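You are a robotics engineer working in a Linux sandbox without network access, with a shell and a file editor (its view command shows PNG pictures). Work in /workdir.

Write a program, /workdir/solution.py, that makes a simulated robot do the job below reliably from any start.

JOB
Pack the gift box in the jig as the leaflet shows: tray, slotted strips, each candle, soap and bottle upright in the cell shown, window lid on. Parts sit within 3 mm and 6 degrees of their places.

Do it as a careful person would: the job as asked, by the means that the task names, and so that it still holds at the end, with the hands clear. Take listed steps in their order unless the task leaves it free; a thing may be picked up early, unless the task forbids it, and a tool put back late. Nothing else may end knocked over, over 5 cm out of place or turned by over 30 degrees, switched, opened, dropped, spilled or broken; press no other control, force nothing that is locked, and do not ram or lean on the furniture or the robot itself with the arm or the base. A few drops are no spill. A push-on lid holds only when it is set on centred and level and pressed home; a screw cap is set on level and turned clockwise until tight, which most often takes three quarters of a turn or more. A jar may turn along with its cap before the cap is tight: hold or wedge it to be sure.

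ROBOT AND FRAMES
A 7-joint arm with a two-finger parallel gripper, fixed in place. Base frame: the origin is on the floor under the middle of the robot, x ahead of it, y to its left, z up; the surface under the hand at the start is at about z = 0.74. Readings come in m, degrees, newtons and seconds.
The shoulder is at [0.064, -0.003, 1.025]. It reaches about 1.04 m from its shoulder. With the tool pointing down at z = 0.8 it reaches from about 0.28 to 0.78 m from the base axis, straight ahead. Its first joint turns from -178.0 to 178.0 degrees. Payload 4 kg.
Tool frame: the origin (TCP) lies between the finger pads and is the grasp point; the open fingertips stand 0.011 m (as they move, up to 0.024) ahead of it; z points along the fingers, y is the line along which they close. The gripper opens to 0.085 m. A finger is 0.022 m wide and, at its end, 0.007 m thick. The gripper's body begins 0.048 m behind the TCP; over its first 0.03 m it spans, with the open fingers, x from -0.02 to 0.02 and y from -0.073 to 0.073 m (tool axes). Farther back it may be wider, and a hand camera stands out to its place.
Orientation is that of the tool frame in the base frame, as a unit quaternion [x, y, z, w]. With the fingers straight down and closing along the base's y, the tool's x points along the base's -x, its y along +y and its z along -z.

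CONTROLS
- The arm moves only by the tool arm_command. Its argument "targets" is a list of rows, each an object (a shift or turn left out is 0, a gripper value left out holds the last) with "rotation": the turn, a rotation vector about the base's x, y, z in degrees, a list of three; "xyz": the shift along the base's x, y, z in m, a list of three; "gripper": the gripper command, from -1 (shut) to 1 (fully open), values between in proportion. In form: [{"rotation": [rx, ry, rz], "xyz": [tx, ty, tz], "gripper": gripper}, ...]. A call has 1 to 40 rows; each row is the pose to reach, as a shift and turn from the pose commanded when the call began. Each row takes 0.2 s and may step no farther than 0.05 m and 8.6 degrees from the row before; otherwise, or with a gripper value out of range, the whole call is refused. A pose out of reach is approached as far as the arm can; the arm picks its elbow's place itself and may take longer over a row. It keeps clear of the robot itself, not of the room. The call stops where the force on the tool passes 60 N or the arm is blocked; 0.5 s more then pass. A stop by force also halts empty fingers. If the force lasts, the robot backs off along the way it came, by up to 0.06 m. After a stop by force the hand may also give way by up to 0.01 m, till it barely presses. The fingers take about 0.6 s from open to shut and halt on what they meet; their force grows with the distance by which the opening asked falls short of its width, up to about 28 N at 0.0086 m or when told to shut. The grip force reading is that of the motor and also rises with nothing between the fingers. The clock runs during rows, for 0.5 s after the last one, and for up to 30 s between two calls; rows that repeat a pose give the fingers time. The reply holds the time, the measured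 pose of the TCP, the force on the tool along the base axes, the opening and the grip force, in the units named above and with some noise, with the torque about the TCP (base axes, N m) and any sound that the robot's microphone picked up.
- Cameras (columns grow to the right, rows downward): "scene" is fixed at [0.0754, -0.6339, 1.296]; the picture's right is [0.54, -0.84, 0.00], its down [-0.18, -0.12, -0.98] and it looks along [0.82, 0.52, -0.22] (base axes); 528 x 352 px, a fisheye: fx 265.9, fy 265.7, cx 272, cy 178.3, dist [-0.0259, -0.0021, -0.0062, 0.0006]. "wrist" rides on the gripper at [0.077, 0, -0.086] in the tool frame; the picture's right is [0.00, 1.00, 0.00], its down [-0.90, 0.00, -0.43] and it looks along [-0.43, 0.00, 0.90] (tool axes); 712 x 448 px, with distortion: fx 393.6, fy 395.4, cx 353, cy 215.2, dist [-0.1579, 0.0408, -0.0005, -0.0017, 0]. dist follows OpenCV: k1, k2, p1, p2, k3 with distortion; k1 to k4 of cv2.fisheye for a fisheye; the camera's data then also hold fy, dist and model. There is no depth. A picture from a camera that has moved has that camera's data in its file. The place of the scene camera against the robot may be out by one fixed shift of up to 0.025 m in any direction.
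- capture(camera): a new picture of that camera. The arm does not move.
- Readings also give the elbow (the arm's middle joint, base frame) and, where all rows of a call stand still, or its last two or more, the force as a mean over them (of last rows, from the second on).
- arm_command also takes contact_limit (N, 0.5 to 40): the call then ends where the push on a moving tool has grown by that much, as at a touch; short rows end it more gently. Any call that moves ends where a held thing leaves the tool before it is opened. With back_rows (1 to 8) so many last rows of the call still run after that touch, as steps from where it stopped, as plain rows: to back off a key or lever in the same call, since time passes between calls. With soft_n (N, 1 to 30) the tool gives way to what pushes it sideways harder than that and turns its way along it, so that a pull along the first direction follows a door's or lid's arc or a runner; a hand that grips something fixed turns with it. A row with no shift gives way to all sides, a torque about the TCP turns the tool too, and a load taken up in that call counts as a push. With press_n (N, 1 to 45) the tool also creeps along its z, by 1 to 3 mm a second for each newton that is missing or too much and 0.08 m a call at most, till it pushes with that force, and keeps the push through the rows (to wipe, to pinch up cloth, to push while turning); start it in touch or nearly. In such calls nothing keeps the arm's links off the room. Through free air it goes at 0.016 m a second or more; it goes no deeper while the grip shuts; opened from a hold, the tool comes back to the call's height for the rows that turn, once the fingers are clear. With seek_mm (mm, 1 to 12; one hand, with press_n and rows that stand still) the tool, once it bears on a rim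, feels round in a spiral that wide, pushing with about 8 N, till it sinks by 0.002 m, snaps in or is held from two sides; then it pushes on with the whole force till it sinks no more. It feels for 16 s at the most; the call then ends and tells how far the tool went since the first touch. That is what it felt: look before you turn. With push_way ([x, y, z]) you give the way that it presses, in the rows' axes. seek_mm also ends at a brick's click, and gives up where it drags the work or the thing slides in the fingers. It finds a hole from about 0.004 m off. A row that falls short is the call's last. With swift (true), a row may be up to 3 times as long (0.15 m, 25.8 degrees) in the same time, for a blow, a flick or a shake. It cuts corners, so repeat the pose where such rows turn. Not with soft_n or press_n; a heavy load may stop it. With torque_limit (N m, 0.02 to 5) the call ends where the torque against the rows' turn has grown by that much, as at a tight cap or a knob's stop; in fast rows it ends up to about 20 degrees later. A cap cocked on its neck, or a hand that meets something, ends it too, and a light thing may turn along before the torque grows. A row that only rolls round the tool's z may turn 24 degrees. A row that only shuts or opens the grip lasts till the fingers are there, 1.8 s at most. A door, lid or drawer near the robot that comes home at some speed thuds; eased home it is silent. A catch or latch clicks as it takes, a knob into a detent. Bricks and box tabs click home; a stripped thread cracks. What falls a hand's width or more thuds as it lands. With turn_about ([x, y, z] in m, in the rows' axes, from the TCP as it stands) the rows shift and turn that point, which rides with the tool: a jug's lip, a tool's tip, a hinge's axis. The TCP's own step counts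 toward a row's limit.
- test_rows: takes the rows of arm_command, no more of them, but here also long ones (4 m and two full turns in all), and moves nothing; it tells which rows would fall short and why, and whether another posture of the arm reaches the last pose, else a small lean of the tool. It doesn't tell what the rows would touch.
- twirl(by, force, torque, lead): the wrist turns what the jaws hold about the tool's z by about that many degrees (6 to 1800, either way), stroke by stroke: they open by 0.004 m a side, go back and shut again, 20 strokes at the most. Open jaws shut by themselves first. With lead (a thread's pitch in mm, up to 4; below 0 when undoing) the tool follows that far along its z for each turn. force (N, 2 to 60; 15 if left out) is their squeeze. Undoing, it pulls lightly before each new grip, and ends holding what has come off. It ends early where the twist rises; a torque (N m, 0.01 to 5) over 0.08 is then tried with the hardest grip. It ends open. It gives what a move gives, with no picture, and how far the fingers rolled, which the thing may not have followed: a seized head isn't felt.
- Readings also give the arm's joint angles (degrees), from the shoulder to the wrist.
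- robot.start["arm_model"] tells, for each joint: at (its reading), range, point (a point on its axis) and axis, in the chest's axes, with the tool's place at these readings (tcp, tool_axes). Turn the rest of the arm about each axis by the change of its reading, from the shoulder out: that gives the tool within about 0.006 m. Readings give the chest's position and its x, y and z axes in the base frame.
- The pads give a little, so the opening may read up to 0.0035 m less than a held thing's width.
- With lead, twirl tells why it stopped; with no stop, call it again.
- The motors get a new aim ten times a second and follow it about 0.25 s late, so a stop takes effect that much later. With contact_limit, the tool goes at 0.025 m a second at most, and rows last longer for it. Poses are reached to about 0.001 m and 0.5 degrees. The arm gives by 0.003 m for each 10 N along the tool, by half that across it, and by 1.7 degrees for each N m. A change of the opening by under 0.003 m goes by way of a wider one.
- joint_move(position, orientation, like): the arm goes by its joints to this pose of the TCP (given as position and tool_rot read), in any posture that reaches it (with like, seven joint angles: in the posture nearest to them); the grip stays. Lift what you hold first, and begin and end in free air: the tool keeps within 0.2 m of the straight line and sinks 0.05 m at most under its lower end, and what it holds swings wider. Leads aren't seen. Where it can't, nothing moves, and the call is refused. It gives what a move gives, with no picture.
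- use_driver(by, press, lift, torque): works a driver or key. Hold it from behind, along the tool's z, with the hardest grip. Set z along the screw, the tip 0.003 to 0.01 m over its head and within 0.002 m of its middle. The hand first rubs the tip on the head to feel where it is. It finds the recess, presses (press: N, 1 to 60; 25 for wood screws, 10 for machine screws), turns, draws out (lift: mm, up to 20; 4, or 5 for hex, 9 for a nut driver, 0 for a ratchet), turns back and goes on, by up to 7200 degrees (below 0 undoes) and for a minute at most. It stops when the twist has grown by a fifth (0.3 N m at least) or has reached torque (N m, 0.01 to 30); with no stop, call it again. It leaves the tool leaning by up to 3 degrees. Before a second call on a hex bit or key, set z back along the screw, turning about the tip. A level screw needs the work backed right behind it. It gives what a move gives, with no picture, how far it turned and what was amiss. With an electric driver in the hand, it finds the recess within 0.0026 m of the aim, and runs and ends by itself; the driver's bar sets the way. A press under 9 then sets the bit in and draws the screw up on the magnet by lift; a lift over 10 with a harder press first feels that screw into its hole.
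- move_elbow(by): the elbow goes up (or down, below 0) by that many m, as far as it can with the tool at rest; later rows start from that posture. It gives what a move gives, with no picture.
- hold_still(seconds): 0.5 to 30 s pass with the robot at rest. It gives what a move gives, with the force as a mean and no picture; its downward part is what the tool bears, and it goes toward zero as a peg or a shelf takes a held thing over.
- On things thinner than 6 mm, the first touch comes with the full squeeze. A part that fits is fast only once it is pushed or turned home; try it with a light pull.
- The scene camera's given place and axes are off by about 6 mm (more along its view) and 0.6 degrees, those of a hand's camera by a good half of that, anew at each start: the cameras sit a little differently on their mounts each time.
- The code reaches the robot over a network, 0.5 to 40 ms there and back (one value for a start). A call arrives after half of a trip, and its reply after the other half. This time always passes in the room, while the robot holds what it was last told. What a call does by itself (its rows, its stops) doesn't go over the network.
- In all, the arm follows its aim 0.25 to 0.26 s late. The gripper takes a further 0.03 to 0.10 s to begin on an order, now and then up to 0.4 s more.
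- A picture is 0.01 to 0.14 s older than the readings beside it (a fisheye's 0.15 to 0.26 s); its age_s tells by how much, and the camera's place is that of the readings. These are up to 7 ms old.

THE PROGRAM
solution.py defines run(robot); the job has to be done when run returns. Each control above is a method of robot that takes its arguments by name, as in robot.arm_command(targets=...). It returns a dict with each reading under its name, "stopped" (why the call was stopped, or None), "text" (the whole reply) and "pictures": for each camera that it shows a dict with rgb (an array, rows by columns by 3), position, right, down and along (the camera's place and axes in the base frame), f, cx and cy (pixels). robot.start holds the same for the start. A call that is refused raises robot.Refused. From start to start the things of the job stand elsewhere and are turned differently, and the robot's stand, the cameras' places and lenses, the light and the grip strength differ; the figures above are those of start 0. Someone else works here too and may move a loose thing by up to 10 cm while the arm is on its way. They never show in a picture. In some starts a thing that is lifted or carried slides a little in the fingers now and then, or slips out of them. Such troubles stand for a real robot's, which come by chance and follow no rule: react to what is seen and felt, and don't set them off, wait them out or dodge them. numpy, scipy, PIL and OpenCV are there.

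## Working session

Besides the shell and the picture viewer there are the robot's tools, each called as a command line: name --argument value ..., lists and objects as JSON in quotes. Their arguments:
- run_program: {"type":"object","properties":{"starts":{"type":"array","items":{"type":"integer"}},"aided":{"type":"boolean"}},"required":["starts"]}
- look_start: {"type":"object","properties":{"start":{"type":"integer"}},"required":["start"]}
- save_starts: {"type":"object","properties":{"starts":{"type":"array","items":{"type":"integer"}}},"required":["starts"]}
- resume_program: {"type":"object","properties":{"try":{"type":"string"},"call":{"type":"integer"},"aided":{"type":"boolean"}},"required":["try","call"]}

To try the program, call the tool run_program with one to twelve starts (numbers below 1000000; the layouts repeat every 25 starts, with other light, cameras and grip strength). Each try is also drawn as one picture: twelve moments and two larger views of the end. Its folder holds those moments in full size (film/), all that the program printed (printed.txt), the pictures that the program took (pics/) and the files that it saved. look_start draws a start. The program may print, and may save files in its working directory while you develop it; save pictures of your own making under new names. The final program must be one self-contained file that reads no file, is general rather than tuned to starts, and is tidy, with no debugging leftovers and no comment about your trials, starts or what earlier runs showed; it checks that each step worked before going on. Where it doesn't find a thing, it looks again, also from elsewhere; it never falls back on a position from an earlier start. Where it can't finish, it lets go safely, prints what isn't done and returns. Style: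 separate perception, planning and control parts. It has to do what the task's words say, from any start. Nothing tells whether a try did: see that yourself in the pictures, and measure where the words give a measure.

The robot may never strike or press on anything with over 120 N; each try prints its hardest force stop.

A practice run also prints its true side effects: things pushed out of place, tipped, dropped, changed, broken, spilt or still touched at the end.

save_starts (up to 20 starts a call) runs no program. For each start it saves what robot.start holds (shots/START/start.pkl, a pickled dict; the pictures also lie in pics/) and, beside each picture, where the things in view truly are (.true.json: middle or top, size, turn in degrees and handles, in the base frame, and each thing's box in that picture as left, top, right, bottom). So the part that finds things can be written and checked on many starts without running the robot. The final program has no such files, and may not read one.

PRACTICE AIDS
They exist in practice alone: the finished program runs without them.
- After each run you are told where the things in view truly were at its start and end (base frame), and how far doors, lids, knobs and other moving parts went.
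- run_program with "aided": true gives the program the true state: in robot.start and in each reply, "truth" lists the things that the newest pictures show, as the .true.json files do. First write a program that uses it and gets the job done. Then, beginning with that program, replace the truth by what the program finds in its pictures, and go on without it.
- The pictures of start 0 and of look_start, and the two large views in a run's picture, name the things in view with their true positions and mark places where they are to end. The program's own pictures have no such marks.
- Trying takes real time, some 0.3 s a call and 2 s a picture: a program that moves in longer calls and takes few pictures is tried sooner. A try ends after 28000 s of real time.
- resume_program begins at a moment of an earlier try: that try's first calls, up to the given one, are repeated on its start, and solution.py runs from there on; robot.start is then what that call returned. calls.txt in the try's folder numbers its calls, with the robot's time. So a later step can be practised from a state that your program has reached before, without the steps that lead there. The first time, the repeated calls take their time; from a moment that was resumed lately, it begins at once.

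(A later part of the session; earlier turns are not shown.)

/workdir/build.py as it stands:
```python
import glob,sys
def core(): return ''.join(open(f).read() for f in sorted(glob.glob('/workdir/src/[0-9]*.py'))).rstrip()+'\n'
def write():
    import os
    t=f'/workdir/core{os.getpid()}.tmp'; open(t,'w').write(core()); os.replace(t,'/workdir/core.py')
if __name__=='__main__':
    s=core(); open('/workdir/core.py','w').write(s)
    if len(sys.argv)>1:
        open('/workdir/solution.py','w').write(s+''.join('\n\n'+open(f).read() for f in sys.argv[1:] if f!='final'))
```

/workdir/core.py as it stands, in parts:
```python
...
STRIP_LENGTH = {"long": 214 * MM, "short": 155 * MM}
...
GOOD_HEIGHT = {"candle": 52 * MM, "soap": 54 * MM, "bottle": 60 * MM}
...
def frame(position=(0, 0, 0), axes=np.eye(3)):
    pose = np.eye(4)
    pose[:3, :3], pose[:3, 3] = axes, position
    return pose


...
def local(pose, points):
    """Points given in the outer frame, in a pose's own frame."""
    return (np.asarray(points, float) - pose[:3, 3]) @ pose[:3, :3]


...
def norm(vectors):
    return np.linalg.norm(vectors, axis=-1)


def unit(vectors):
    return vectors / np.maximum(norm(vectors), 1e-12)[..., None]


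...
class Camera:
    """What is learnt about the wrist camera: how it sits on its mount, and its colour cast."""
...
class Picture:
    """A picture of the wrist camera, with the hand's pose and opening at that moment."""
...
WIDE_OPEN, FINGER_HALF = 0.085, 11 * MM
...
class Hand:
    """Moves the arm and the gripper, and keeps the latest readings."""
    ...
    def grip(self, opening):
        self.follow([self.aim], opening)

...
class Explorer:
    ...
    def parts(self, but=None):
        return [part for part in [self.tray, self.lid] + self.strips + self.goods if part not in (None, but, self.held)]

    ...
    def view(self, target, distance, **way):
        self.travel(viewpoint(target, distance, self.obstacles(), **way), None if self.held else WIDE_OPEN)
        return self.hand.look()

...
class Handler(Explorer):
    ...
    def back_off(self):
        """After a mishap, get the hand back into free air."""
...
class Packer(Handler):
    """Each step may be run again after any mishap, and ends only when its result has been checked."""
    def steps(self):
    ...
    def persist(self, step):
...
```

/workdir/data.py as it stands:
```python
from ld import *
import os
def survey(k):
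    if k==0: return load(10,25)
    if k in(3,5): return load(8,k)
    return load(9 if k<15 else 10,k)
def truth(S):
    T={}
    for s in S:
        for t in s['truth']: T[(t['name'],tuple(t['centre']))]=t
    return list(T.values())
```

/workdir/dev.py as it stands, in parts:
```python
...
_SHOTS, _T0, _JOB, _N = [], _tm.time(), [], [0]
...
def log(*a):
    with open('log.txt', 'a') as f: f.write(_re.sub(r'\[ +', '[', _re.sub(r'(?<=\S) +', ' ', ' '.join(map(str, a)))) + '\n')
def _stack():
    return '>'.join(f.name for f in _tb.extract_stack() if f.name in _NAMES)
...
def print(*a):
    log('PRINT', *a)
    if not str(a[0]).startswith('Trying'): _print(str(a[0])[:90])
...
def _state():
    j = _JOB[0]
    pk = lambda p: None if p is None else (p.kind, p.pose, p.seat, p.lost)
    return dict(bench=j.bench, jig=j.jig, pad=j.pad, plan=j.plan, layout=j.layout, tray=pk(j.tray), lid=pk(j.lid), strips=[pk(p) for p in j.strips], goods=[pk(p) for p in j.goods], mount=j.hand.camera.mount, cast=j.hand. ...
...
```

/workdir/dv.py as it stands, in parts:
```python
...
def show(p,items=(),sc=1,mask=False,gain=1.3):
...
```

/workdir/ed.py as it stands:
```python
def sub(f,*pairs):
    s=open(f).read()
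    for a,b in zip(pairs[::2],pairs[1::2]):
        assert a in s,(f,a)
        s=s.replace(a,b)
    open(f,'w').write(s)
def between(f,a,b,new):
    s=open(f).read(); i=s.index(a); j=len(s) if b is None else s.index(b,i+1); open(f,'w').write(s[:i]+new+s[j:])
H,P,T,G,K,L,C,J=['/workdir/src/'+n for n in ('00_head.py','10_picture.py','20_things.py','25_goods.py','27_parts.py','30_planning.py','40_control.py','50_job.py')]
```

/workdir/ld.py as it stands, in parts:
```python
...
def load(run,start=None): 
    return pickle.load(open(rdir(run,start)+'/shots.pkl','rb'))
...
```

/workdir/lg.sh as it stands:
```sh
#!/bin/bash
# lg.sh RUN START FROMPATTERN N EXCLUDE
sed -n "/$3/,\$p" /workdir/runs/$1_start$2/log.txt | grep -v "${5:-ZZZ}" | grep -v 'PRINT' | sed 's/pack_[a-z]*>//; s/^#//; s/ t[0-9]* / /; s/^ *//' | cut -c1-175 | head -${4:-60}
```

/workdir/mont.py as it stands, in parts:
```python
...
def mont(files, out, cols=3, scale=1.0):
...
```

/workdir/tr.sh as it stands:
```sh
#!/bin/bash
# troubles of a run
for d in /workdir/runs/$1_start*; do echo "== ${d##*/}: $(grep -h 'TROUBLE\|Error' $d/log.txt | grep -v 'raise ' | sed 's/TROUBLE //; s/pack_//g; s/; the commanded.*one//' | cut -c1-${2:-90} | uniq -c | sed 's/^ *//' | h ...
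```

```bash
cd /workdir && ./lg.sh 023 29 'CHECKPOINT s06' 64 'settle' | sed 's/slot_in>//' | awk 'NR<=19 || NR>=34'; python3 - <<'E'
from dv import *
S=load(23,29)
for i in (14,16,18,20): print(i,[( (local(S[i]['jig'],t['centre'])*1000).round().tolist(),t['tilt']) for t in S[i]['truth'] if 'short' in t['name']])
E
```

```text
CHECKPOINT s06 53 real 118
54 fetch>travel n10 e[1. -0.1 -1.4] 0.6 p[-349.1 -73.2 105.7] F[-0.4 0.5 -0.2] M[0.01 0.01 0.02] w17.8 
55 PIC 16 fetch>spot
refit long [-309.9 -68.7 -10. ] yaw -176.23 lean [2.04 0.06] moved [0.6 -0.4 0. ] [-0. 0. -0.] 0.80/84
56 fetch>take n3 e[0.8 -2.1 -0.2] 0.6 p[-349.4 -74.8 57.4] F[-0. 0.1 0.3] M[-0.01 0.01 -0.01] w17.8 
57 fetch>take>feel n6 e[0.9 0.2 0.4] 0.6 p[-349.6 -72.5 28.9] F[0.2 0.7 0.3] M[-0.01 0.02 0.01] w17.8 
59 fetch>take>grip n1 e[0.2 -0.3 -0. ] 0.3 p[-349.1 -72.6 29.3] F[1.2 -0.3 -0.9] M[0.07 -0.01 0.16] w2.8 
60 carry>travel n14 e[0.1 -0.2 0.1] 0.2 p[-38.7 -26.8 118. ] F[-0.4 -0.1 -0.3] M[0. 0. 0.] w2.8 
61 PIC 17 carry
refit_held long [2.5 -26.2 78.9] yaw 179.72 lean [-0.01 -0.15] moved [-2.3 -0.5 0. ] [0.1 -0. -0.2] 0.67/40 0.69/43 0.77/50
refit_rim tray [-2.1 1. -0.2] yaw -0.02 lean [-0.08 -0.12] moved [-2.6 1. -0. ] [-0. -0. -0.] 0.90/120 0.93/126
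62 slot_in n2 e[0.2 0.1 -0.9] 0.5 p[-47.8 -26.1 90.5] F[-0.4 0.1 -0.4] M[-0. -0.02 0.03] w2.8 
64 feel n2 e[0.8 -0.2 -5.3] 0.1 p[-47.3 -26.4 80.9] F[0.1 -0.5 -0. ] M[0.01 -0.02 0.03] w2.8 STOP row 2: touch 
65 slot_in n1 e[-1. -0.4 -0.3] 0.4 p[-45.8 -26.6 90.1] F[-0.1 -0.1 1.3] M[0.02 -0.01 -0. ] w2.8 
67 feel n3 e[-0. 0.3 -3. ] 0.1 p[-45.5 -25.9 78.7] F[-0.7 -0.6 0.1] M[-0.02 0.05 0.01] w2.8 STOP row 3: touch 
68 press n10 e[5.8 -0.1 -0.8] 0.0 p[-51.3 -25.9 78.9] F[0.2 -0.4 -0.1] M[0.04 0.02 0.01] w2.8 
69 press n7 e[4.6 -0.6 -0.2] 0.5 p[-52.5 -26.6 72.4] F[-1.5 -0.1 -1.2] M[0.02 0.09 0. ] w2.8 
70 slot_in n1 e[1.6 0.1 0.1] 0.3 p[-52.5 -26.4 72.3] F[0.9 -0.2 -2.6] M[0.01 0.19 -0.02] w2.8 
71 push_home>feel n7 e[-0. 0.1 -28.2] 0.1 p[-50.8 -26.5 67.2] F[-0.8 -0.9 -2.4] M[0.04 0.03 -0.05] w3.4 STOP row 4: touch 
86 push_home>feel n6 e[-0.2 -0.8 -27.6] 0.0 p[-43.2 -32.7 66.7] F[-0.1 -0.1 -2.1] M[0.02 -0.08 0.02] w3.0 STOP row 3: touch 
TROUBLE the strip did not go down | push_home
87 back_off>feel n5 e[0.2 1.6 -0. ] 0.2 p[-43.4 -31. 106.7] F[0.1 -0.8 0.5] M[-0. 0.01 -0. ] w3.0 
88 square_strip>carry>travel n11 e[1.1 -1.5 0.3] 0.2 p[-352.9 -51. 112. ] F[-0.2 0.3 0.3] M[0.01 -0.01 -0. ] w3.0 
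89 PIC 18 square_strip>carry
refit_held long [-310.5 -47.6 73.2] yaw -176.20 lean [-0.15 -0.01] moved [-1.4 -0.3 0. ] [0.1 -0. 0.1] 0.81/48 0.72/42 0.74/43
90 square_strip n3 e[-0.2 -2. 2. ] 0.1 p[-353. -51.8 70.3] F[-0.1 -1.2 -0.1] M[-0.04 0.03 -0.02] w3.0 
91 square_strip>feel n9 e[0.8 -0.3 -4. ] 1.1 p[-354.1 -50.2 35.3] F[-1.4 -1.8 -7.7] M[0.07 -0.02 0.04] w3.0 
92 square_strip>feel n1 e[0.9 -0.4 -0. ] 1.0 p[-354.2 -50.3 35.3] F[-0.6 0.2 -3.4] M[-0.04 0.02 0.05] w3.0 
93 square_strip>grip n1 e[0.7 -0.6 1.6] 1.3 p[-354. -50.5 33.7] F[-0.8 0.2 -0.5] M[0.04 0. -0. ] w8.3 
96 square_strip>grip n1 e[-0.1 1.1 -0.1] 0.0 p[-350.2 -49.6 37.2] F[0.5 0.5 -0.3] M[-0.01 -0.01 0.02] w2.7 
97 carry>travel n14 e[-0.4 0.9 -1.5] 0.2 p[-40.8 -24.6 119.6] F[1.2 -0.4 0. ] M[-0. -0.01 0.03] w2.7 
98 PIC 19 carry
refit_held long [-4.4 -24. 80.6] yaw 179.71 lean [-0.23 -0.02] moved [2.1 -0.5 -0. ] [0. 0. -0.2] 0.57/35 0.68/44 0.76/53
refit_rim tray [-1.1 0.9 -0.2] yaw 0.11 lean [-0.1 -0.09] moved [1.1 -0. 0. ] [-0. 0. 0.1] 0.82/108 0.82/108
99 slot_in n2 e[-0.6 1.6 0.2] 0.3 p[-41.3 -24.7 90.1] F[0.1 -0.1 -0.1] M[-0.05 0.02 0.01] w2.7 
104 feel n3 e[-1.1 -0.1 -0.3] 0.3 p[-39.3 -26.4 76.8] F[0.1 0.1 0.4] M[0.02 0.02 0.02] w2.7 
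105 press n10 e[2.1 0.2 -0.9] 0.5 p[-42.6 -26.1 77. ] F[-1.3 0.8 0.1] M[0.01 -0.09 0.07] w2.7 
106 press n7 e[1. -0.1 -0.4] 0.4 p[-40. -26.2 70.3] F[-1.6 0.2 -0.3] M[0.04 -0.11 0. ] w2.7 
107 slot_in n1 e[0.9 -0. -0. ] 0.1 p[-39.3 -26.2 70.3] F[-2.5 0.3 -0.2] M[0.01 -0.07 -0.03] w2.7 
108 push_home>feel n7 e[0.2 -0.4 -3.8] 0.7 p[-38.7 -26.6 43. ] F[-4.1 -1.1 -6.9] M[0.02 -0.21 -0.04] w2.7 
109 push_home>feel n1 e[0.3 -0.4 0. ] 0.6 p[-38.7 -26.6 43. ] F[-1.8 1.6 -1. ] M[-0.01 -0.11 0. ] w2.7 
110 release>grip n1 e[0.9 -0.4 0.3] 0.6 p[-39.3 -26.6 42.7] F[-0.7 -0.3 1.1] M[0. -0.03 0. ] w14.1 
111 release n4 e[0.9 -0.6 0.3] 0.7 p[-39.3 -26.8 117.7] F[-0.2 0.1 0.1] M[-0.01 0.01 -0. ] w14.1 
CHECKPOINT s07 111 real 226
112 fetch>travel n9 e[1.6 0.5 -0.5] 0.6 p[-318. -103.3 105. ] F[0.7 0.8 -0.8] M[-0. -0. 0.03] w17.7 
113 PIC 20 fetch>spot
refit short None 0.31/29 0.42/34
114 fetch>seek>travel n14 e[0.2 -1.2 -0.8] 0.9 p[-307.8 -182.5 251.8] F[-1. -0.1 1.1] M[0. -0.02 0.01] w85.1 
115 PIC 21 fetch>seek
116 fetch>seek>travel n14 e[0.9 -1.1 -0.5] 0.6 p[-228. -103.7 251.7] F[0.2 -0.6 0.2] M[-0.01 -0. 0.03] w85.1 
14 [([-302.0, -170.0, 8.0], 0), ([-305.0, -137.0, 8.0], 0), ([-307.0, -104.0, 8.0], 0)]
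16 [([-302.0, -170.0, 8.0], 0), ([-305.0, -137.0, 8.0], 0), ([-307.0, -104.0, 8.0], 0)]
18 [([-303.0, -168.0, 8.0], 0), ([-305.0, -133.0, 8.0], 5), ([-307.0, -101.0, 8.0], 6)]
20 [([-303.0, -168.0, 8.0], 0), ([-305.0, -133.0, 8.0], 5), ([-307.0, -101.0, 8.0], 6)]
```

```bash
cd /workdir && cat > fault.py <<'E'
# practice only: let go of the held part at a random row of a carry
import random as _rnd
_RATE, _LIMIT = {}, {}
_call1 = Hand._call
def _call2(self, control, **k):
    j = _JOB[0]; st = _stack()
    if control == 'arm_command' and j.held is not None and st.endswith('carry>travel') and 'put_down' not in st and 'square' not in st:
        kind = 'good' if j.held.kind in GOOD_HEIGHT else 'strip' if j.held.kind in STRIP_LENGTH else j.held.kind
        if _rnd.random() < _RATE.get(kind, 0) and _LIMIT.get(kind, 99) > 0:
            _LIMIT[kind] = _LIMIT.get(kind, 99) - 1
            rows = k['targets']; at = _rnd.randrange(min(2, len(rows) - 1), len(rows))
            for r in rows[at:]: r['gripper'] = 2 * (j.grip.width + 0.008) / WIDE_OPEN - 1
            log('DROP', j.held.kind, at, len(rows))
            k['targets'] = rows[:at + 5]
            _call1(self, control, **k)
            r = _call1(self, control, targets=[{'xyz': [0, 0, 0], 'rotation': [0, 0, 0], 'gripper': -1}])
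            self.stopped = 'the held thing left the tool (injected)'
            return r
    return _call1(self, control, **k)
Hand._call = _call2
E
cat > exp/drops.py <<'E'
STEREO=((80,12),(0,-35),(-80,12))
def shots(job,part,tag):
    mid=(part.middle+job.origin[:3,3])/2; mid[2]=0.76
    if norm(part.middle-mid)>.15: mid=part.middle+unit(mid-part.middle)*.15; mid[2]=0.76
    for spin,pitch in STEREO: job.view(mid,0.38,spin=spin,pitch=pitch); _SHOTS[-1].update(tag=tag,kind=part.kind,state=_pk.loads(_pk.dumps(_state())),mid=mid)
def attempt(job,step,rate):
    _RATE.clear(); _RATE.update(rate); lost=[p for p in job.parts() if p.lost]
    for _ in range(3):
        try: return step()
        except Trouble:
            part=job.held; job.back_off()
            if part and part.lost:
                shots(job,part,'drop'); part.seat=frame(Z*-1); return
def _main(robot):
    job=Packer(robot); steps=[s for _,s in job.steps()]
    for s in steps[:4]: job.persist(s)
    mode=MODE
    if mode=='tray': return attempt(job,steps[4],{'tray':1})
    job.persist(steps[4])
    n=_rnd.choice((0,2)) if mode=='strip' else 5
    for i in range(5): attempt(job,steps[5+i],{'strip':i>=n})
    if mode=='good':
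        for s in steps[11:23]: attempt(job,s,{'good':.7})
E
echo "MODE='strip'" > exp/m.py; python3 build.py dev.py fault.py exp/m.py exp/drops.py
```

```text
(no output)
```

run_program --starts '[27,28,30,32,33]' --aided true

```text
start 27: the program ran to its end; ended at 191 s after 110 calls; force stops 0; side effects: none; picture: runs/024_start27/film.png
truly, at the start (base frame, m): kraft tray middle [0.768, -0.137, 0.766], turned -90.0 degrees; long strip middle [0.603, 0.524, 0.762], turned -93.0 degrees; long strip middle [0.636, 0.523, 0.762], turned -93.0 degrees; short strip middle [0.504, 0.529, 0.762], turned -93.0 degrees; short strip middle [0.537, 0.528, 0.762], turned -93.0 degrees; short strip middle [0.57, 0.526, 0.762], turned -93.0 degrees; green candle middle [0.566, -0.154, 0.772], turned 89.0 degrees; oil bottle middle [0.57, -0.102, 0.776], turned -90.0 degrees; pink soap middle [0.493, 0.074, 0.767], turned 123.0 degrees; green candle middle [0.488, -0.273, 0.772], turned -90.0 degrees; oil bottle middle [0.513, 0.168, 0.77], turned -19.0 degrees; pink soap middle [0.748, -0.324, 0.767], turned 64.0 degrees; green candle middle [0.533, -0.334, 0.766], turned 85.0 degrees; oil bottle middle [0.608, -0.327, 0.77], turned -155.0 degrees; pink soap middle [0.504, 0.013, 0.771], turned -56.0 degrees; green candle middle [0.502, -0.166, 0.772], turned -117.0 degrees
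truly, at the end (base frame, m): kraft tray middle [0.678, 0.188, 0.774], turned -90.0 degrees; long strip middle [0.64, 0.205, 0.779], turned -91.0 degrees; long strip middle [0.723, 0.302, 0.799], turned -92.0 degrees; short strip middle [0.678, 0.185, 0.775], turned -165.0 degrees; short strip middle [0.676, 0.258, 0.794], turned -158.0 degrees; short strip middle [0.592, 0.494, 0.77], turned -103.0 degrees; green candle middle [0.566, -0.154, 0.772], turned 89.0 degrees; oil bottle middle [0.57, -0.102, 0.776], turned -90.0 degrees; pink soap middle [0.493, 0.074, 0.767], turned 123.0 degrees; green candle middle [0.488, -0.273, 0.772], turned -90.0 degrees; oil bottle middle [0.513, 0.168, 0.77], turned -19.0 degrees; pink soap middle [0.748, -0.324, 0.767], turned 64.0 degrees; green candle middle [0.533, -0.334, 0.766], turned 85.0 degrees; oil bottle middle [0.608, -0.327, 0.77], turned -155.0 degrees; pink soap middle [0.504, 0.013, 0.771], turned -56.0 degrees; green candle middle [0.502, -0.166, 0.772], turned -117.0 degrees

start 28: the program ran to its end; ended at 181 s after 106 calls; force stops 0; side effects: none; picture: runs/024_start28/film.png
truly, at the start (base frame, m): kraft tray middle [0.66, 0.276, 0.766], turned -26.0 degrees; long strip middle [0.033, 0.605, 0.762], turned -47.0 degrees; long strip middle [0.057, 0.628, 0.762], turned -47.0 degrees; short strip middle [-0.04, 0.538, 0.762], turned -47.0 degrees; short strip middle [-0.016, 0.56, 0.762], turned -47.0 degrees; short strip middle [0.009, 0.583, 0.762], turned -47.0 degrees; green candle middle [0.557, -0.049, 0.766], turned -172.0 degrees; oil bottle middle [0.381, 0.059, 0.773], turned -137.0 degrees; pink soap middle [0.39, 0.137, 0.773], turned -38.0 degrees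; green candle middle [0.47, -0.02, 0.77], turned 128.0 degrees; oil bottle middle [0.359, 0.241, 0.774], turned 173.0 degrees; pink soap middle [0.476, 0.151, 0.773], turned -125.0 degrees; green candle middle [0.303, 0.138, 0.769], turned 22.0 degrees; oil bottle middle [0.6, 0.021, 0.77], turned -79.0 degrees; pink soap middle [0.157, 0.338, 0.767], turned -17.0 degrees; green candle middle [0.229, 0.282, 0.766], turned 101.0 degrees
truly, at the end (base frame, m): kraft tray middle [0.311, 0.437, 0.774], turned -45.0 degrees; long strip middle [0.262, 0.437, 0.781], turned -44.0 degrees; long strip middle [0.07, 0.622, 0.77], turned -47.0 degrees; short strip middle [0.171, 0.502, 0.796], turned -90.0 degrees; short strip middle [0.131, 0.493, 0.77], turned -89.0 degrees; short strip middle [0.215, 0.531, 0.791], turned -107.0 degrees; green candle middle [0.557, -0.049, 0.766], turned -172.0 degrees; oil bottle middle [0.381, 0.059, 0.773], turned -137.0 degrees; pink soap middle [0.39, 0.137, 0.773], turned -38.0 degrees; green candle middle [0.47, -0.02, 0.77], turned 128.0 degrees; oil bottle middle [0.359, 0.241, 0.774], turned 173.0 degrees; pink soap middle [0.476, 0.151, 0.773], turned -125.0 degrees; green candle middle [0.303, 0.138, 0.769], turned 22.0 degrees; oil bottle middle [0.6, 0.021, 0.77], turned -79.0 degrees; pink soap middle [0.157, 0.338, 0.767], turned -17.0 degrees; green candle middle [0.229, 0.282, 0.766], turned 101.0 degrees

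start 30: the program ran to its end; ended at 184 s after 111 calls; force stops 0; side effects: none; picture: runs/024_start30/film.png
truly, at the start (base frame, m): kraft tray middle [0.677, 0.334, 0.766], turned -46.0 degrees; long strip middle [0.103, 0.681, 0.762], turned -51.0 degrees; long strip middle [0.129, 0.701, 0.762], turned -51.0 degrees; short strip middle [0.026, 0.618, 0.762], turned -51.0 degrees; short strip middle [0.052, 0.639, 0.762], turned -51.0 degrees; short strip middle [0.078, 0.66, 0.762], turned -51.0 degrees; green candle middle [0.239, 0.399, 0.766], turned -60.0 degrees; oil bottle middle [0.541, 0.251, 0.776], turned -95.0 degrees; pink soap middle [0.603, 0.215, 0.773], turned -46.0 degrees; green candle middle [0.636, 0.167, 0.772], turned 44.0 degrees; oil bottle middle [0.434, 0.152, 0.774], turned -158.0 degrees; pink soap middle [0.596, 0.519, 0.767], turned -67.0 degrees; green candle middle [0.777, 0.147, 0.766], turned 64.0 degrees; oil bottle middle [0.611, 0.065, 0.774], turned -167.0 degrees; pink soap middle [0.424, 0.277, 0.773], turned 0.0 degrees; green candle middle [0.341, 0.327, 0.766], turned 143.0 degrees
truly, at the end (base frame, m): kraft tray middle [0.382, 0.506, 0.774], turned -45.0 degrees; long strip middle [0.257, 0.595, 0.8], turned -48.0 degrees; long strip middle [0.228, 0.679, 0.805], turned -50.0 degrees; short strip middle [0.169, 0.603, 0.753], turned -75.0 degrees; short strip middle [0.065, 0.637, 0.77], turned -54.0 degrees; short strip middle [0.196, 0.611, 0.77], turned -73.0 degrees; green candle middle [0.239, 0.399, 0.766], turned -60.0 degrees; oil bottle middle [0.541, 0.251, 0.776], turned -95.0 degrees; pink soap middle [0.603, 0.215, 0.773], turned -46.0 degrees; green candle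 middle [0.636, 0.167, 0.772], turned 44.0 degrees; oil bottle middle [0.434, 0.152, 0.774], turned -158.0 degrees; pink soap middle [0.596, 0.519, 0.767], turned -67.0 degrees; green candle middle [0.777, 0.147, 0.766], turned 64.0 degrees; oil bottle middle [0.611, 0.065, 0.774], turned -167.0 degrees; pink soap middle [0.424, 0.277, 0.773], turned 0.0 degrees; green candle middle [0.341, 0.327, 0.766], turned 143.0 degrees

start 32: the program ran to its end; ended at 175 s after 113 calls; force stops 0; side effects: none; picture: runs/024_start32/film.png
truly, at the start (base frame, m): kraft tray middle [0.668, -0.087, 0.766], turned -90.0 degrees; long strip middle [0.502, 0.558, 0.762], turned -90.0 degrees; long strip middle [0.535, 0.558, 0.762], turned -90.0 degrees; short strip middle [0.403, 0.558, 0.762], turned -90.0 degrees; short strip middle [0.436, 0.558, 0.762], turned -90.0 degrees; short strip middle [0.469, 0.558, 0.762], turned -90.0 degrees; green candle middle [0.54, -0.051, 0.772], turned -19.0 degrees; oil bottle middle [0.425, -0.056, 0.776], turned -2.0 degrees; pink soap middle [0.404, 0.015, 0.773], turned 80.0 degrees; green candle middle [0.632, -0.24, 0.769], turned 95.0 degrees; oil bottle middle [0.47, 0.018, 0.776], turned -90.0 degrees; pink soap middle [0.531, 0.034, 0.773], turned -140.0 degrees; green candle middle [0.412, 0.097, 0.766], turned -22.0 degrees; oil bottle middle [0.464, -0.298, 0.77], turned -173.0 degrees; pink soap middle [0.416, 0.276, 0.767], turned 147.0 degrees; green candle middle [0.529, -0.183, 0.772], turned 109.0 degrees
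truly, at the end (base frame, m): kraft tray middle [0.579, 0.236, 0.774], turned -90.0 degrees; long strip middle [0.553, 0.236, 0.776], turned -90.0 degrees; long strip middle [0.606, 0.236, 0.776], turned -90.0 degrees; short strip middle [0.57, 0.257, 0.796], turned -158.0 degrees; short strip middle [0.435, 0.558, 0.762], turned -90.0 degrees; short strip middle [0.543, 0.446, 0.755], turned -124.0 degrees; green candle middle [0.54, -0.051, 0.772], turned -19.0 degrees; oil bottle middle [0.425, -0.056, 0.776], turned -2.0 degrees; pink soap middle [0.404, 0.015, 0.773], turned 80.0 degrees; green candle middle [0.632, -0.24, 0.769], turned 95.0 degrees; oil bottle middle [0.47, 0.018, 0.776], turned -90.0 degrees; pink soap middle [0.531, 0.034, 0.773], turned -140.0 degrees; green candle middle [0.412, 0.097, 0.766], turned -22.0 degrees; oil bottle middle [0.464, -0.298, 0.77], turned -173.0 degrees; pink soap middle [0.416, 0.276, 0.767], turned 147.0 degrees; green candle middle [0.529, -0.183, 0.772], turned 109.0 degrees

start 33: the program ran to its end; ended at 197 s after 117 calls; force stops 0; side effects: none; picture: runs/024_start33/film.png
truly, at the start (base frame, m): kraft tray middle [0.598, 0.348, 0.766], turned -44.0 degrees; long strip middle [0.034, 0.68, 0.762], turned -42.0 degrees; long strip middle [0.056, 0.704, 0.762], turned -42.0 degrees; short strip middle [-0.033, 0.607, 0.762], turned -42.0 degrees; short strip middle [-0.011, 0.631, 0.762], turned -42.0 degrees; short strip middle [0.011, 0.655, 0.762], turned -42.0 degrees; green candle middle [0.307, 0.203, 0.769], turned -176.0 degrees; oil bottle middle [0.362, 0.281, 0.776], turned 145.0 degrees; pink soap middle [0.379, 0.172, 0.773], turned -145.0 degrees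; green candle middle [0.518, 0.235, 0.772], turned -117.0 degrees; oil bottle middle [0.161, 0.436, 0.77], turned 15.0 degrees; pink soap middle [0.493, 0.552, 0.767], turned -167.0 degrees; green candle middle [0.597, 0.049, 0.766], turned -35.0 degrees; oil bottle middle [0.685, 0.161, 0.77], turned -145.0 degrees; pink soap middle [0.428, 0.322, 0.773], turned -44.0 degrees; green candle middle [0.624, 0.125, 0.766], turned 125.0 degrees
truly, at the end (base frame, m): kraft tray middle [0.312, 0.506, 0.774], turned -45.0 degrees; long strip middle [0.099, 0.66, 0.769], turned -42.0 degrees; long strip middle [0.057, 0.706, 0.762], turned -42.0 degrees; short strip middle [0.155, 0.578, 0.776], turned -92.0 degrees; short strip middle [0.008, 0.629, 0.77], turned -47.0 degrees; short strip middle [0.098, 0.619, 0.753], turned -41.0 degrees; green candle middle [0.307, 0.203, 0.769], turned -176.0 degrees; oil bottle middle [0.362, 0.281, 0.776], turned 145.0 degrees; pink soap middle [0.379, 0.172, 0.773], turned -145.0 degrees; oil bottle middle [0.161, 0.436, 0.77], turned 15.0 degrees; pink soap middle [0.493, 0.552, 0.767], turned -167.0 degrees; oil bottle middle [0.265, 0.314, 0.77], turned -58.0 degrees; pink soap middle [0.454, 0.16, 0.773], turned -69.0 degrees; window lid middle [0.136, 0.793, 0.787], turned -42.0 degrees; packing jig middle [0.311, 0.506, 0.753], turned -45.0 degrees; strip board middle [0.074, 0.725, 0.746], turned -42.0 degrees
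```

```bash
cd /workdir && cat > t7.py <<'E'
from dv import *
import sys,glob,re
def drops(run):
    for d in sorted(glob.glob(f'runs/{run:03d}_start*')):
        st=int(d.split('start')[1]); S=[s for s in load(run,st) if s['tag']=='drop']
        for i in range(0,len(S)-2,3): yield st,i//3,S[i:i+3]
def pic(s):
    cam=Camera(); cam.mount=s['mount']; cam.cast=s['state']['cast']; return Picture(s,cam,frame(s['tp'],s['tR']),s['w'])
if __name__=='__main__':
    ims=[]
    for st,i,S in drops(int(sys.argv[1])):
        ims.append(lab(show(pic(S[1]))[:400,30:680].copy(),f'{st}/{i} {S[0]["kind"]}'))
    mont(ims[:24],'v/a.png',4,0.56)
E
python3 t7.py 24
```

```text
(no output)
```

View /workdir/v/a.png

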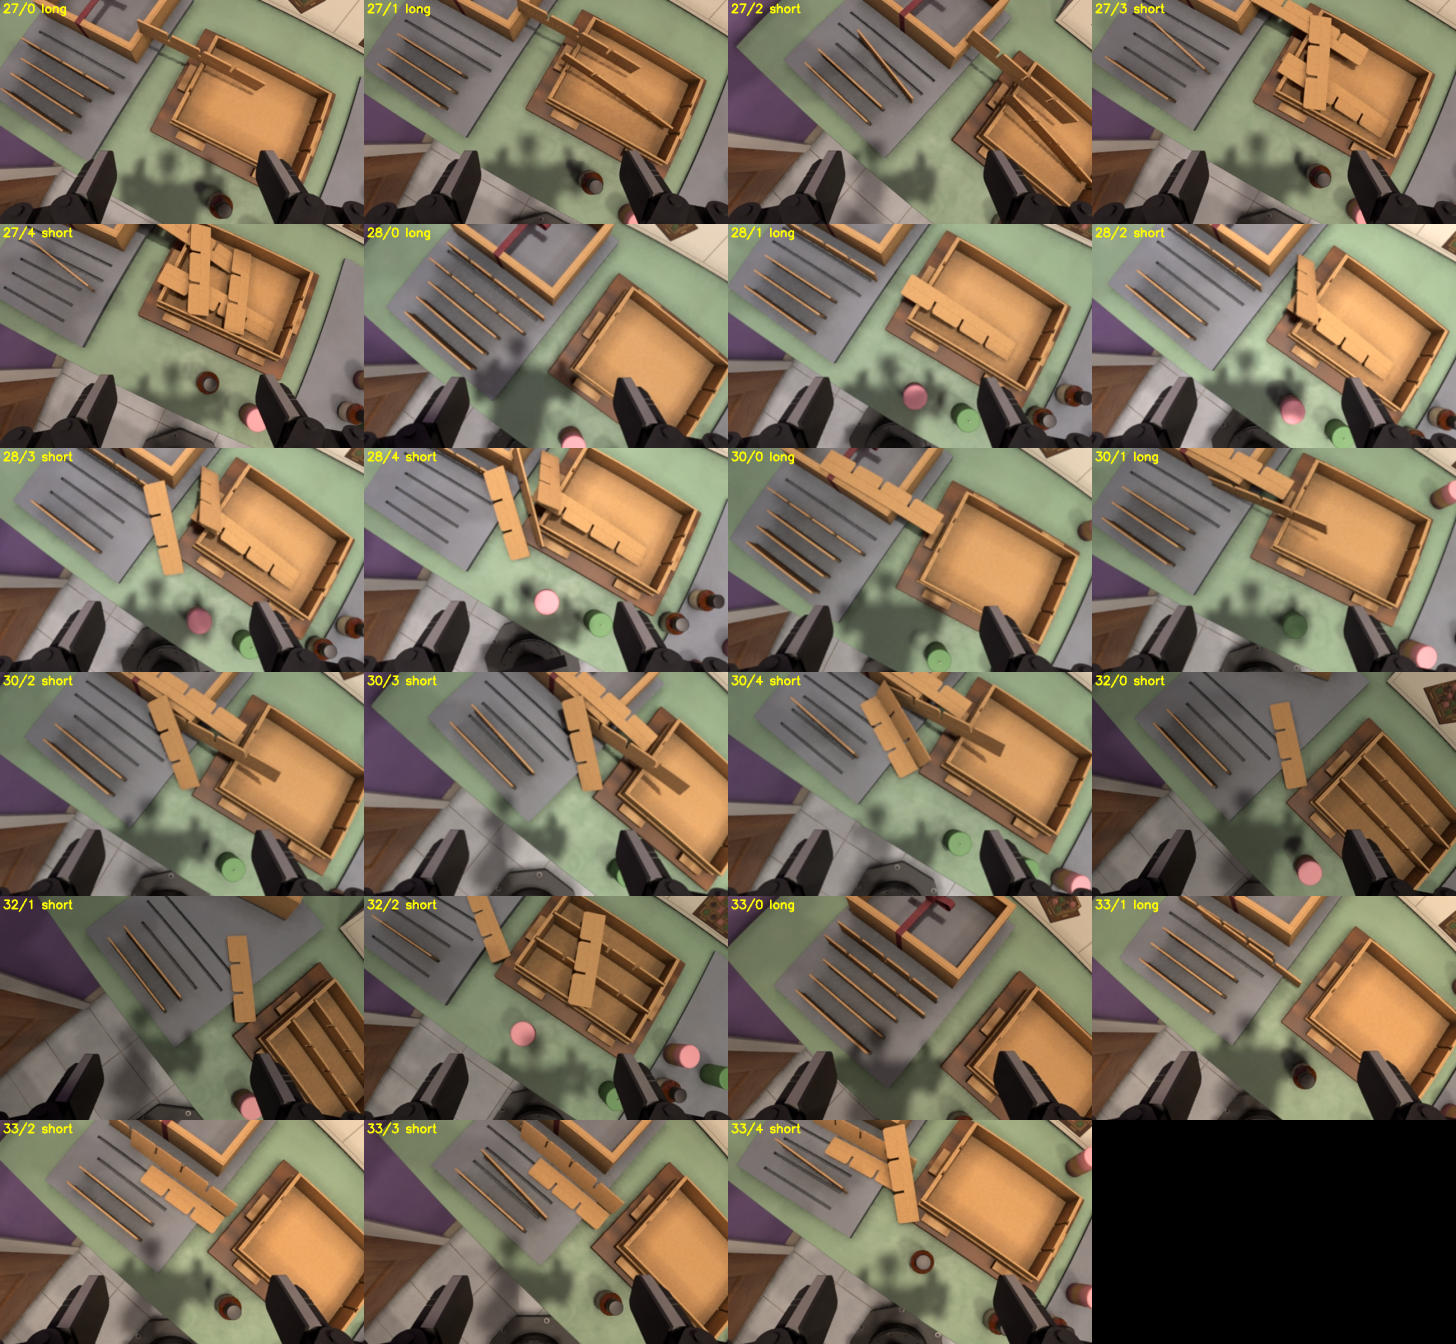

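```bash
cd /workdir && cat > exp/m.py <<'E'
MODE='good'
E
python3 - <<'E'
from ed import *
sub('exp/drops.py',"    job.persist(steps[4])\n","    job.persist(steps[4])\n")
E
python3 build.py dev.py fault.py exp/m.py exp/drops.py
```

```text
(no output)
```

run_program --starts '[27,28,30]' --aided true

```text
start 27: the program ran to its end; ended at 455 s after 315 calls; force stops 0; side effects: favour is still touched; picture: runs/025_start27/film.png
truly, at the start (base frame, m): kraft tray middle [0.768, -0.137, 0.766], turned -90.0 degrees; long strip middle [0.603, 0.524, 0.762], turned -93.0 degrees; long strip middle [0.636, 0.523, 0.762], turned -93.0 degrees; short strip middle [0.504, 0.529, 0.762], turned -93.0 degrees; short strip middle [0.537, 0.528, 0.762], turned -93.0 degrees; short strip middle [0.57, 0.526, 0.762], turned -93.0 degrees; green candle middle [0.566, -0.154, 0.772], turned 89.0 degrees; oil bottle middle [0.57, -0.102, 0.776], turned -90.0 degrees; pink soap middle [0.493, 0.074, 0.767], turned 123.0 degrees; green candle middle [0.488, -0.273, 0.772], turned -90.0 degrees; oil bottle middle [0.513, 0.168, 0.77], turned -19.0 degrees; pink soap middle [0.748, -0.324, 0.767], turned 64.0 degrees; green candle middle [0.533, -0.334, 0.766], turned 85.0 degrees; oil bottle middle [0.608, -0.327, 0.77], turned -155.0 degrees; pink soap middle [0.504, 0.013, 0.771], turned -56.0 degrees; green candle middle [0.502, -0.166, 0.772], turned -117.0 degrees
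truly, at the end (base frame, m): kraft tray middle [0.678, 0.188, 0.774], turned -90.0 degrees; long strip middle [0.652, 0.189, 0.776], turned -90.0 degrees; long strip middle [0.704, 0.188, 0.777], turned -90.0 degrees; short strip middle [0.678, 0.135, 0.776], turned 179.0 degrees; short strip middle [0.678, 0.188, 0.776], turned 180.0 degrees; short strip middle [0.678, 0.241, 0.776], turned 177.0 degrees; green candle middle [0.618, 0.219, 0.8], turned 163.0 degrees; oil bottle middle [0.516, 0.438, 0.782], turned -64.0 degrees; pink soap middle [0.681, 0.105, 0.785], turned 123.0 degrees; green candle middle [0.488, -0.273, 0.772], turned -90.0 degrees; oil bottle middle [0.528, 0.178, 0.77], turned -17.0 degrees; pink soap middle [0.748, -0.324, 0.767], turned 64.0 degrees; green candle middle [0.68, 0.16, 0.784], turned -125.0 degrees; oil bottle middle [0.63, 0.213, 0.85], turned -95.0 degrees; pink soap middle [0.682, 0.217, 0.785], turned 0.0 degrees; green candle middle [0.51, -0.162, 0.772], turned -117.0 degrees

start 28: the program ran to its end; ended at 448 s after 281 calls; force stops 0; side effects: favour on the floor; picture: runs/025_start28/film.png
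truly, at the start (base frame, m): kraft tray middle [0.66, 0.276, 0.766], turned -26.0 degrees; long strip middle [0.033, 0.605, 0.762], turned -47.0 degrees; long strip middle [0.057, 0.628, 0.762], turned -47.0 degrees; short strip middle [-0.04, 0.538, 0.762], turned -47.0 degrees; short strip middle [-0.016, 0.56, 0.762], turned -47.0 degrees; short strip middle [0.009, 0.583, 0.762], turned -47.0 degrees; green candle middle [0.557, -0.049, 0.766], turned -172.0 degrees; oil bottle middle [0.381, 0.059, 0.773], turned -137.0 degrees; pink soap middle [0.39, 0.137, 0.773], turned -38.0 degrees; green candle middle [0.47, -0.02, 0.77], turned 128.0 degrees; oil bottle middle [0.359, 0.241, 0.774], turned 173.0 degrees; pink soap middle [0.476, 0.151, 0.773], turned -125.0 degrees; green candle middle [0.303, 0.138, 0.769], turned 22.0 degrees; oil bottle middle [0.6, 0.021, 0.77], turned -79.0 degrees; pink soap middle [0.157, 0.338, 0.767], turned -17.0 degrees; green candle middle [0.229, 0.282, 0.766], turned 101.0 degrees
truly, at the end (base frame, m): kraft tray middle [0.312, 0.438, 0.774], turned -45.0 degrees; long strip middle [0.293, 0.419, 0.776], turned -45.0 degrees; long strip middle [0.331, 0.456, 0.776], turned -45.0 degrees; short strip middle [0.35, 0.401, 0.776], turned -135.0 degrees; short strip middle [0.312, 0.438, 0.776], turned -136.0 degrees; short strip middle [0.275, 0.475, 0.776], turned -135.0 degrees; green candle middle [0.406, 0.34, 0.802], turned -125.0 degrees; oil bottle middle [0.371, 0.276, 0.763], turned -132.0 degrees; pink soap middle [0.4, 0.183, 0.773], turned -32.0 degrees; green candle middle [0.434, 0.311, 0.77], turned -67.0 degrees; oil bottle middle [0.373, 0.384, 0.788], turned -164.0 degrees; pink soap middle [0.471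, 0.25, 0.773], turned -116.0 degrees; oil bottle middle [0.555, 0.177, 0.776], turned -65.0 degrees; pink soap middle [0.198, 0.269, 0.767], turned -16.0 degrees; green candle middle [0.336, 0.494, 0.8], turned 141.0 degrees; oil bottle middle [0.323, 0.425, 0.792], turned 120.0 degrees

start 30: the program ran to its end; ended at 503 s after 329 calls; force stops 0; side effects: none; picture: runs/025_start30/film.png
truly, at the start (base frame, m): kraft tray middle [0.677, 0.334, 0.766], turned -46.0 degrees; long strip middle [0.103, 0.681, 0.762], turned -51.0 degrees; long strip middle [0.129, 0.701, 0.762], turned -51.0 degrees; short strip middle [0.026, 0.618, 0.762], turned -51.0 degrees; short strip middle [0.052, 0.639, 0.762], turned -51.0 degrees; short strip middle [0.078, 0.66, 0.762], turned -51.0 degrees; green candle middle [0.239, 0.399, 0.766], turned -60.0 degrees; oil bottle middle [0.541, 0.251, 0.776], turned -95.0 degrees; pink soap middle [0.603, 0.215, 0.773], turned -46.0 degrees; green candle middle [0.636, 0.167, 0.772], turned 44.0 degrees; oil bottle middle [0.434, 0.152, 0.774], turned -158.0 degrees; pink soap middle [0.596, 0.519, 0.767], turned -67.0 degrees; green candle middle [0.777, 0.147, 0.766], turned 64.0 degrees; oil bottle middle [0.611, 0.065, 0.774], turned -167.0 degrees; pink soap middle [0.424, 0.277, 0.773], turned 0.0 degrees; green candle middle [0.341, 0.327, 0.766], turned 143.0 degrees
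truly, at the end (base frame, m): kraft tray middle [0.384, 0.507, 0.774], turned -45.0 degrees; long strip middle [0.193, 0.631, 0.755], turned -46.0 degrees; long strip middle [0.402, 0.527, 0.776], turned -45.0 degrees; short strip middle [0.421, 0.47, 0.776], turned -135.0 degrees; short strip middle [0.386, 0.506, 0.776], turned -127.0 degrees; short strip middle [0.342, 0.55, 0.776], turned -148.0 degrees; green candle middle [0.403, 0.49, 0.784], turned -75.0 degrees; oil bottle middle [0.44, 0.526, 0.788], turned -66.0 degrees; pink soap middle [0.603, 0.214, 0.773], turned -48.0 degrees; green candle middle [0.401, 0.563, 0.784], turned 134.0 degrees; oil bottle middle [0.444, 0.19, 0.776], turned -155.0 degrees; pink soap middle [0.611, 0.522, 0.767], turned -68.0 degrees; green candle middle [0.435, 0.406, 0.82], turned 106.0 degrees; oil bottle middle [0.496, 0.405, 0.769], turned -134.0 degrees; pink soap middle [0.424, 0.275, 0.773], turned 3.0 degrees; green candle middle [0.292, 0.39, 0.759], turned 135.0 degrees
```

```bash
cd /workdir && ./tr.sh 025 60 30 | sed 's/a move ended early (stopped in row [0-9]*: the held thing[^|]*/REALDROP/g; s/1 a move ended early (the held thing left the tool (injected)[^|]*/inj/g'; python3 t7.py 25
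```

```text
== 025_start27: 1 the fingers met something on their way to the tray | tray>fe|5 a move ended early (the held thing left the tool (injected))|1 a move ended early (None) | good|1 a move ended early (None) | good>empty_hand>put_down>carry>t|1 a move ended early (None) | good|1 a move ended early (None) | good>empty_hand>put_down>carry>t|inj|1 a move ended early (None) | good|8 the hand cannot bring the bottle to its place | good>empty_h|
== 025_start28: 10 a move ended early (the held thing left the tool (injected))|1 the fingers missed the soap | good>fetch>take|inj|
== 025_start30: 1 REALDROP|inj|1 REALDROP|4 a move ended early (the held thing left the tool (injected))|1 the bottle does not stand in its cell | good>measure_good|2 the fingers met something on their way to the bottle | good>|2 a move ended early (the held thing left the tool (injected))|
```

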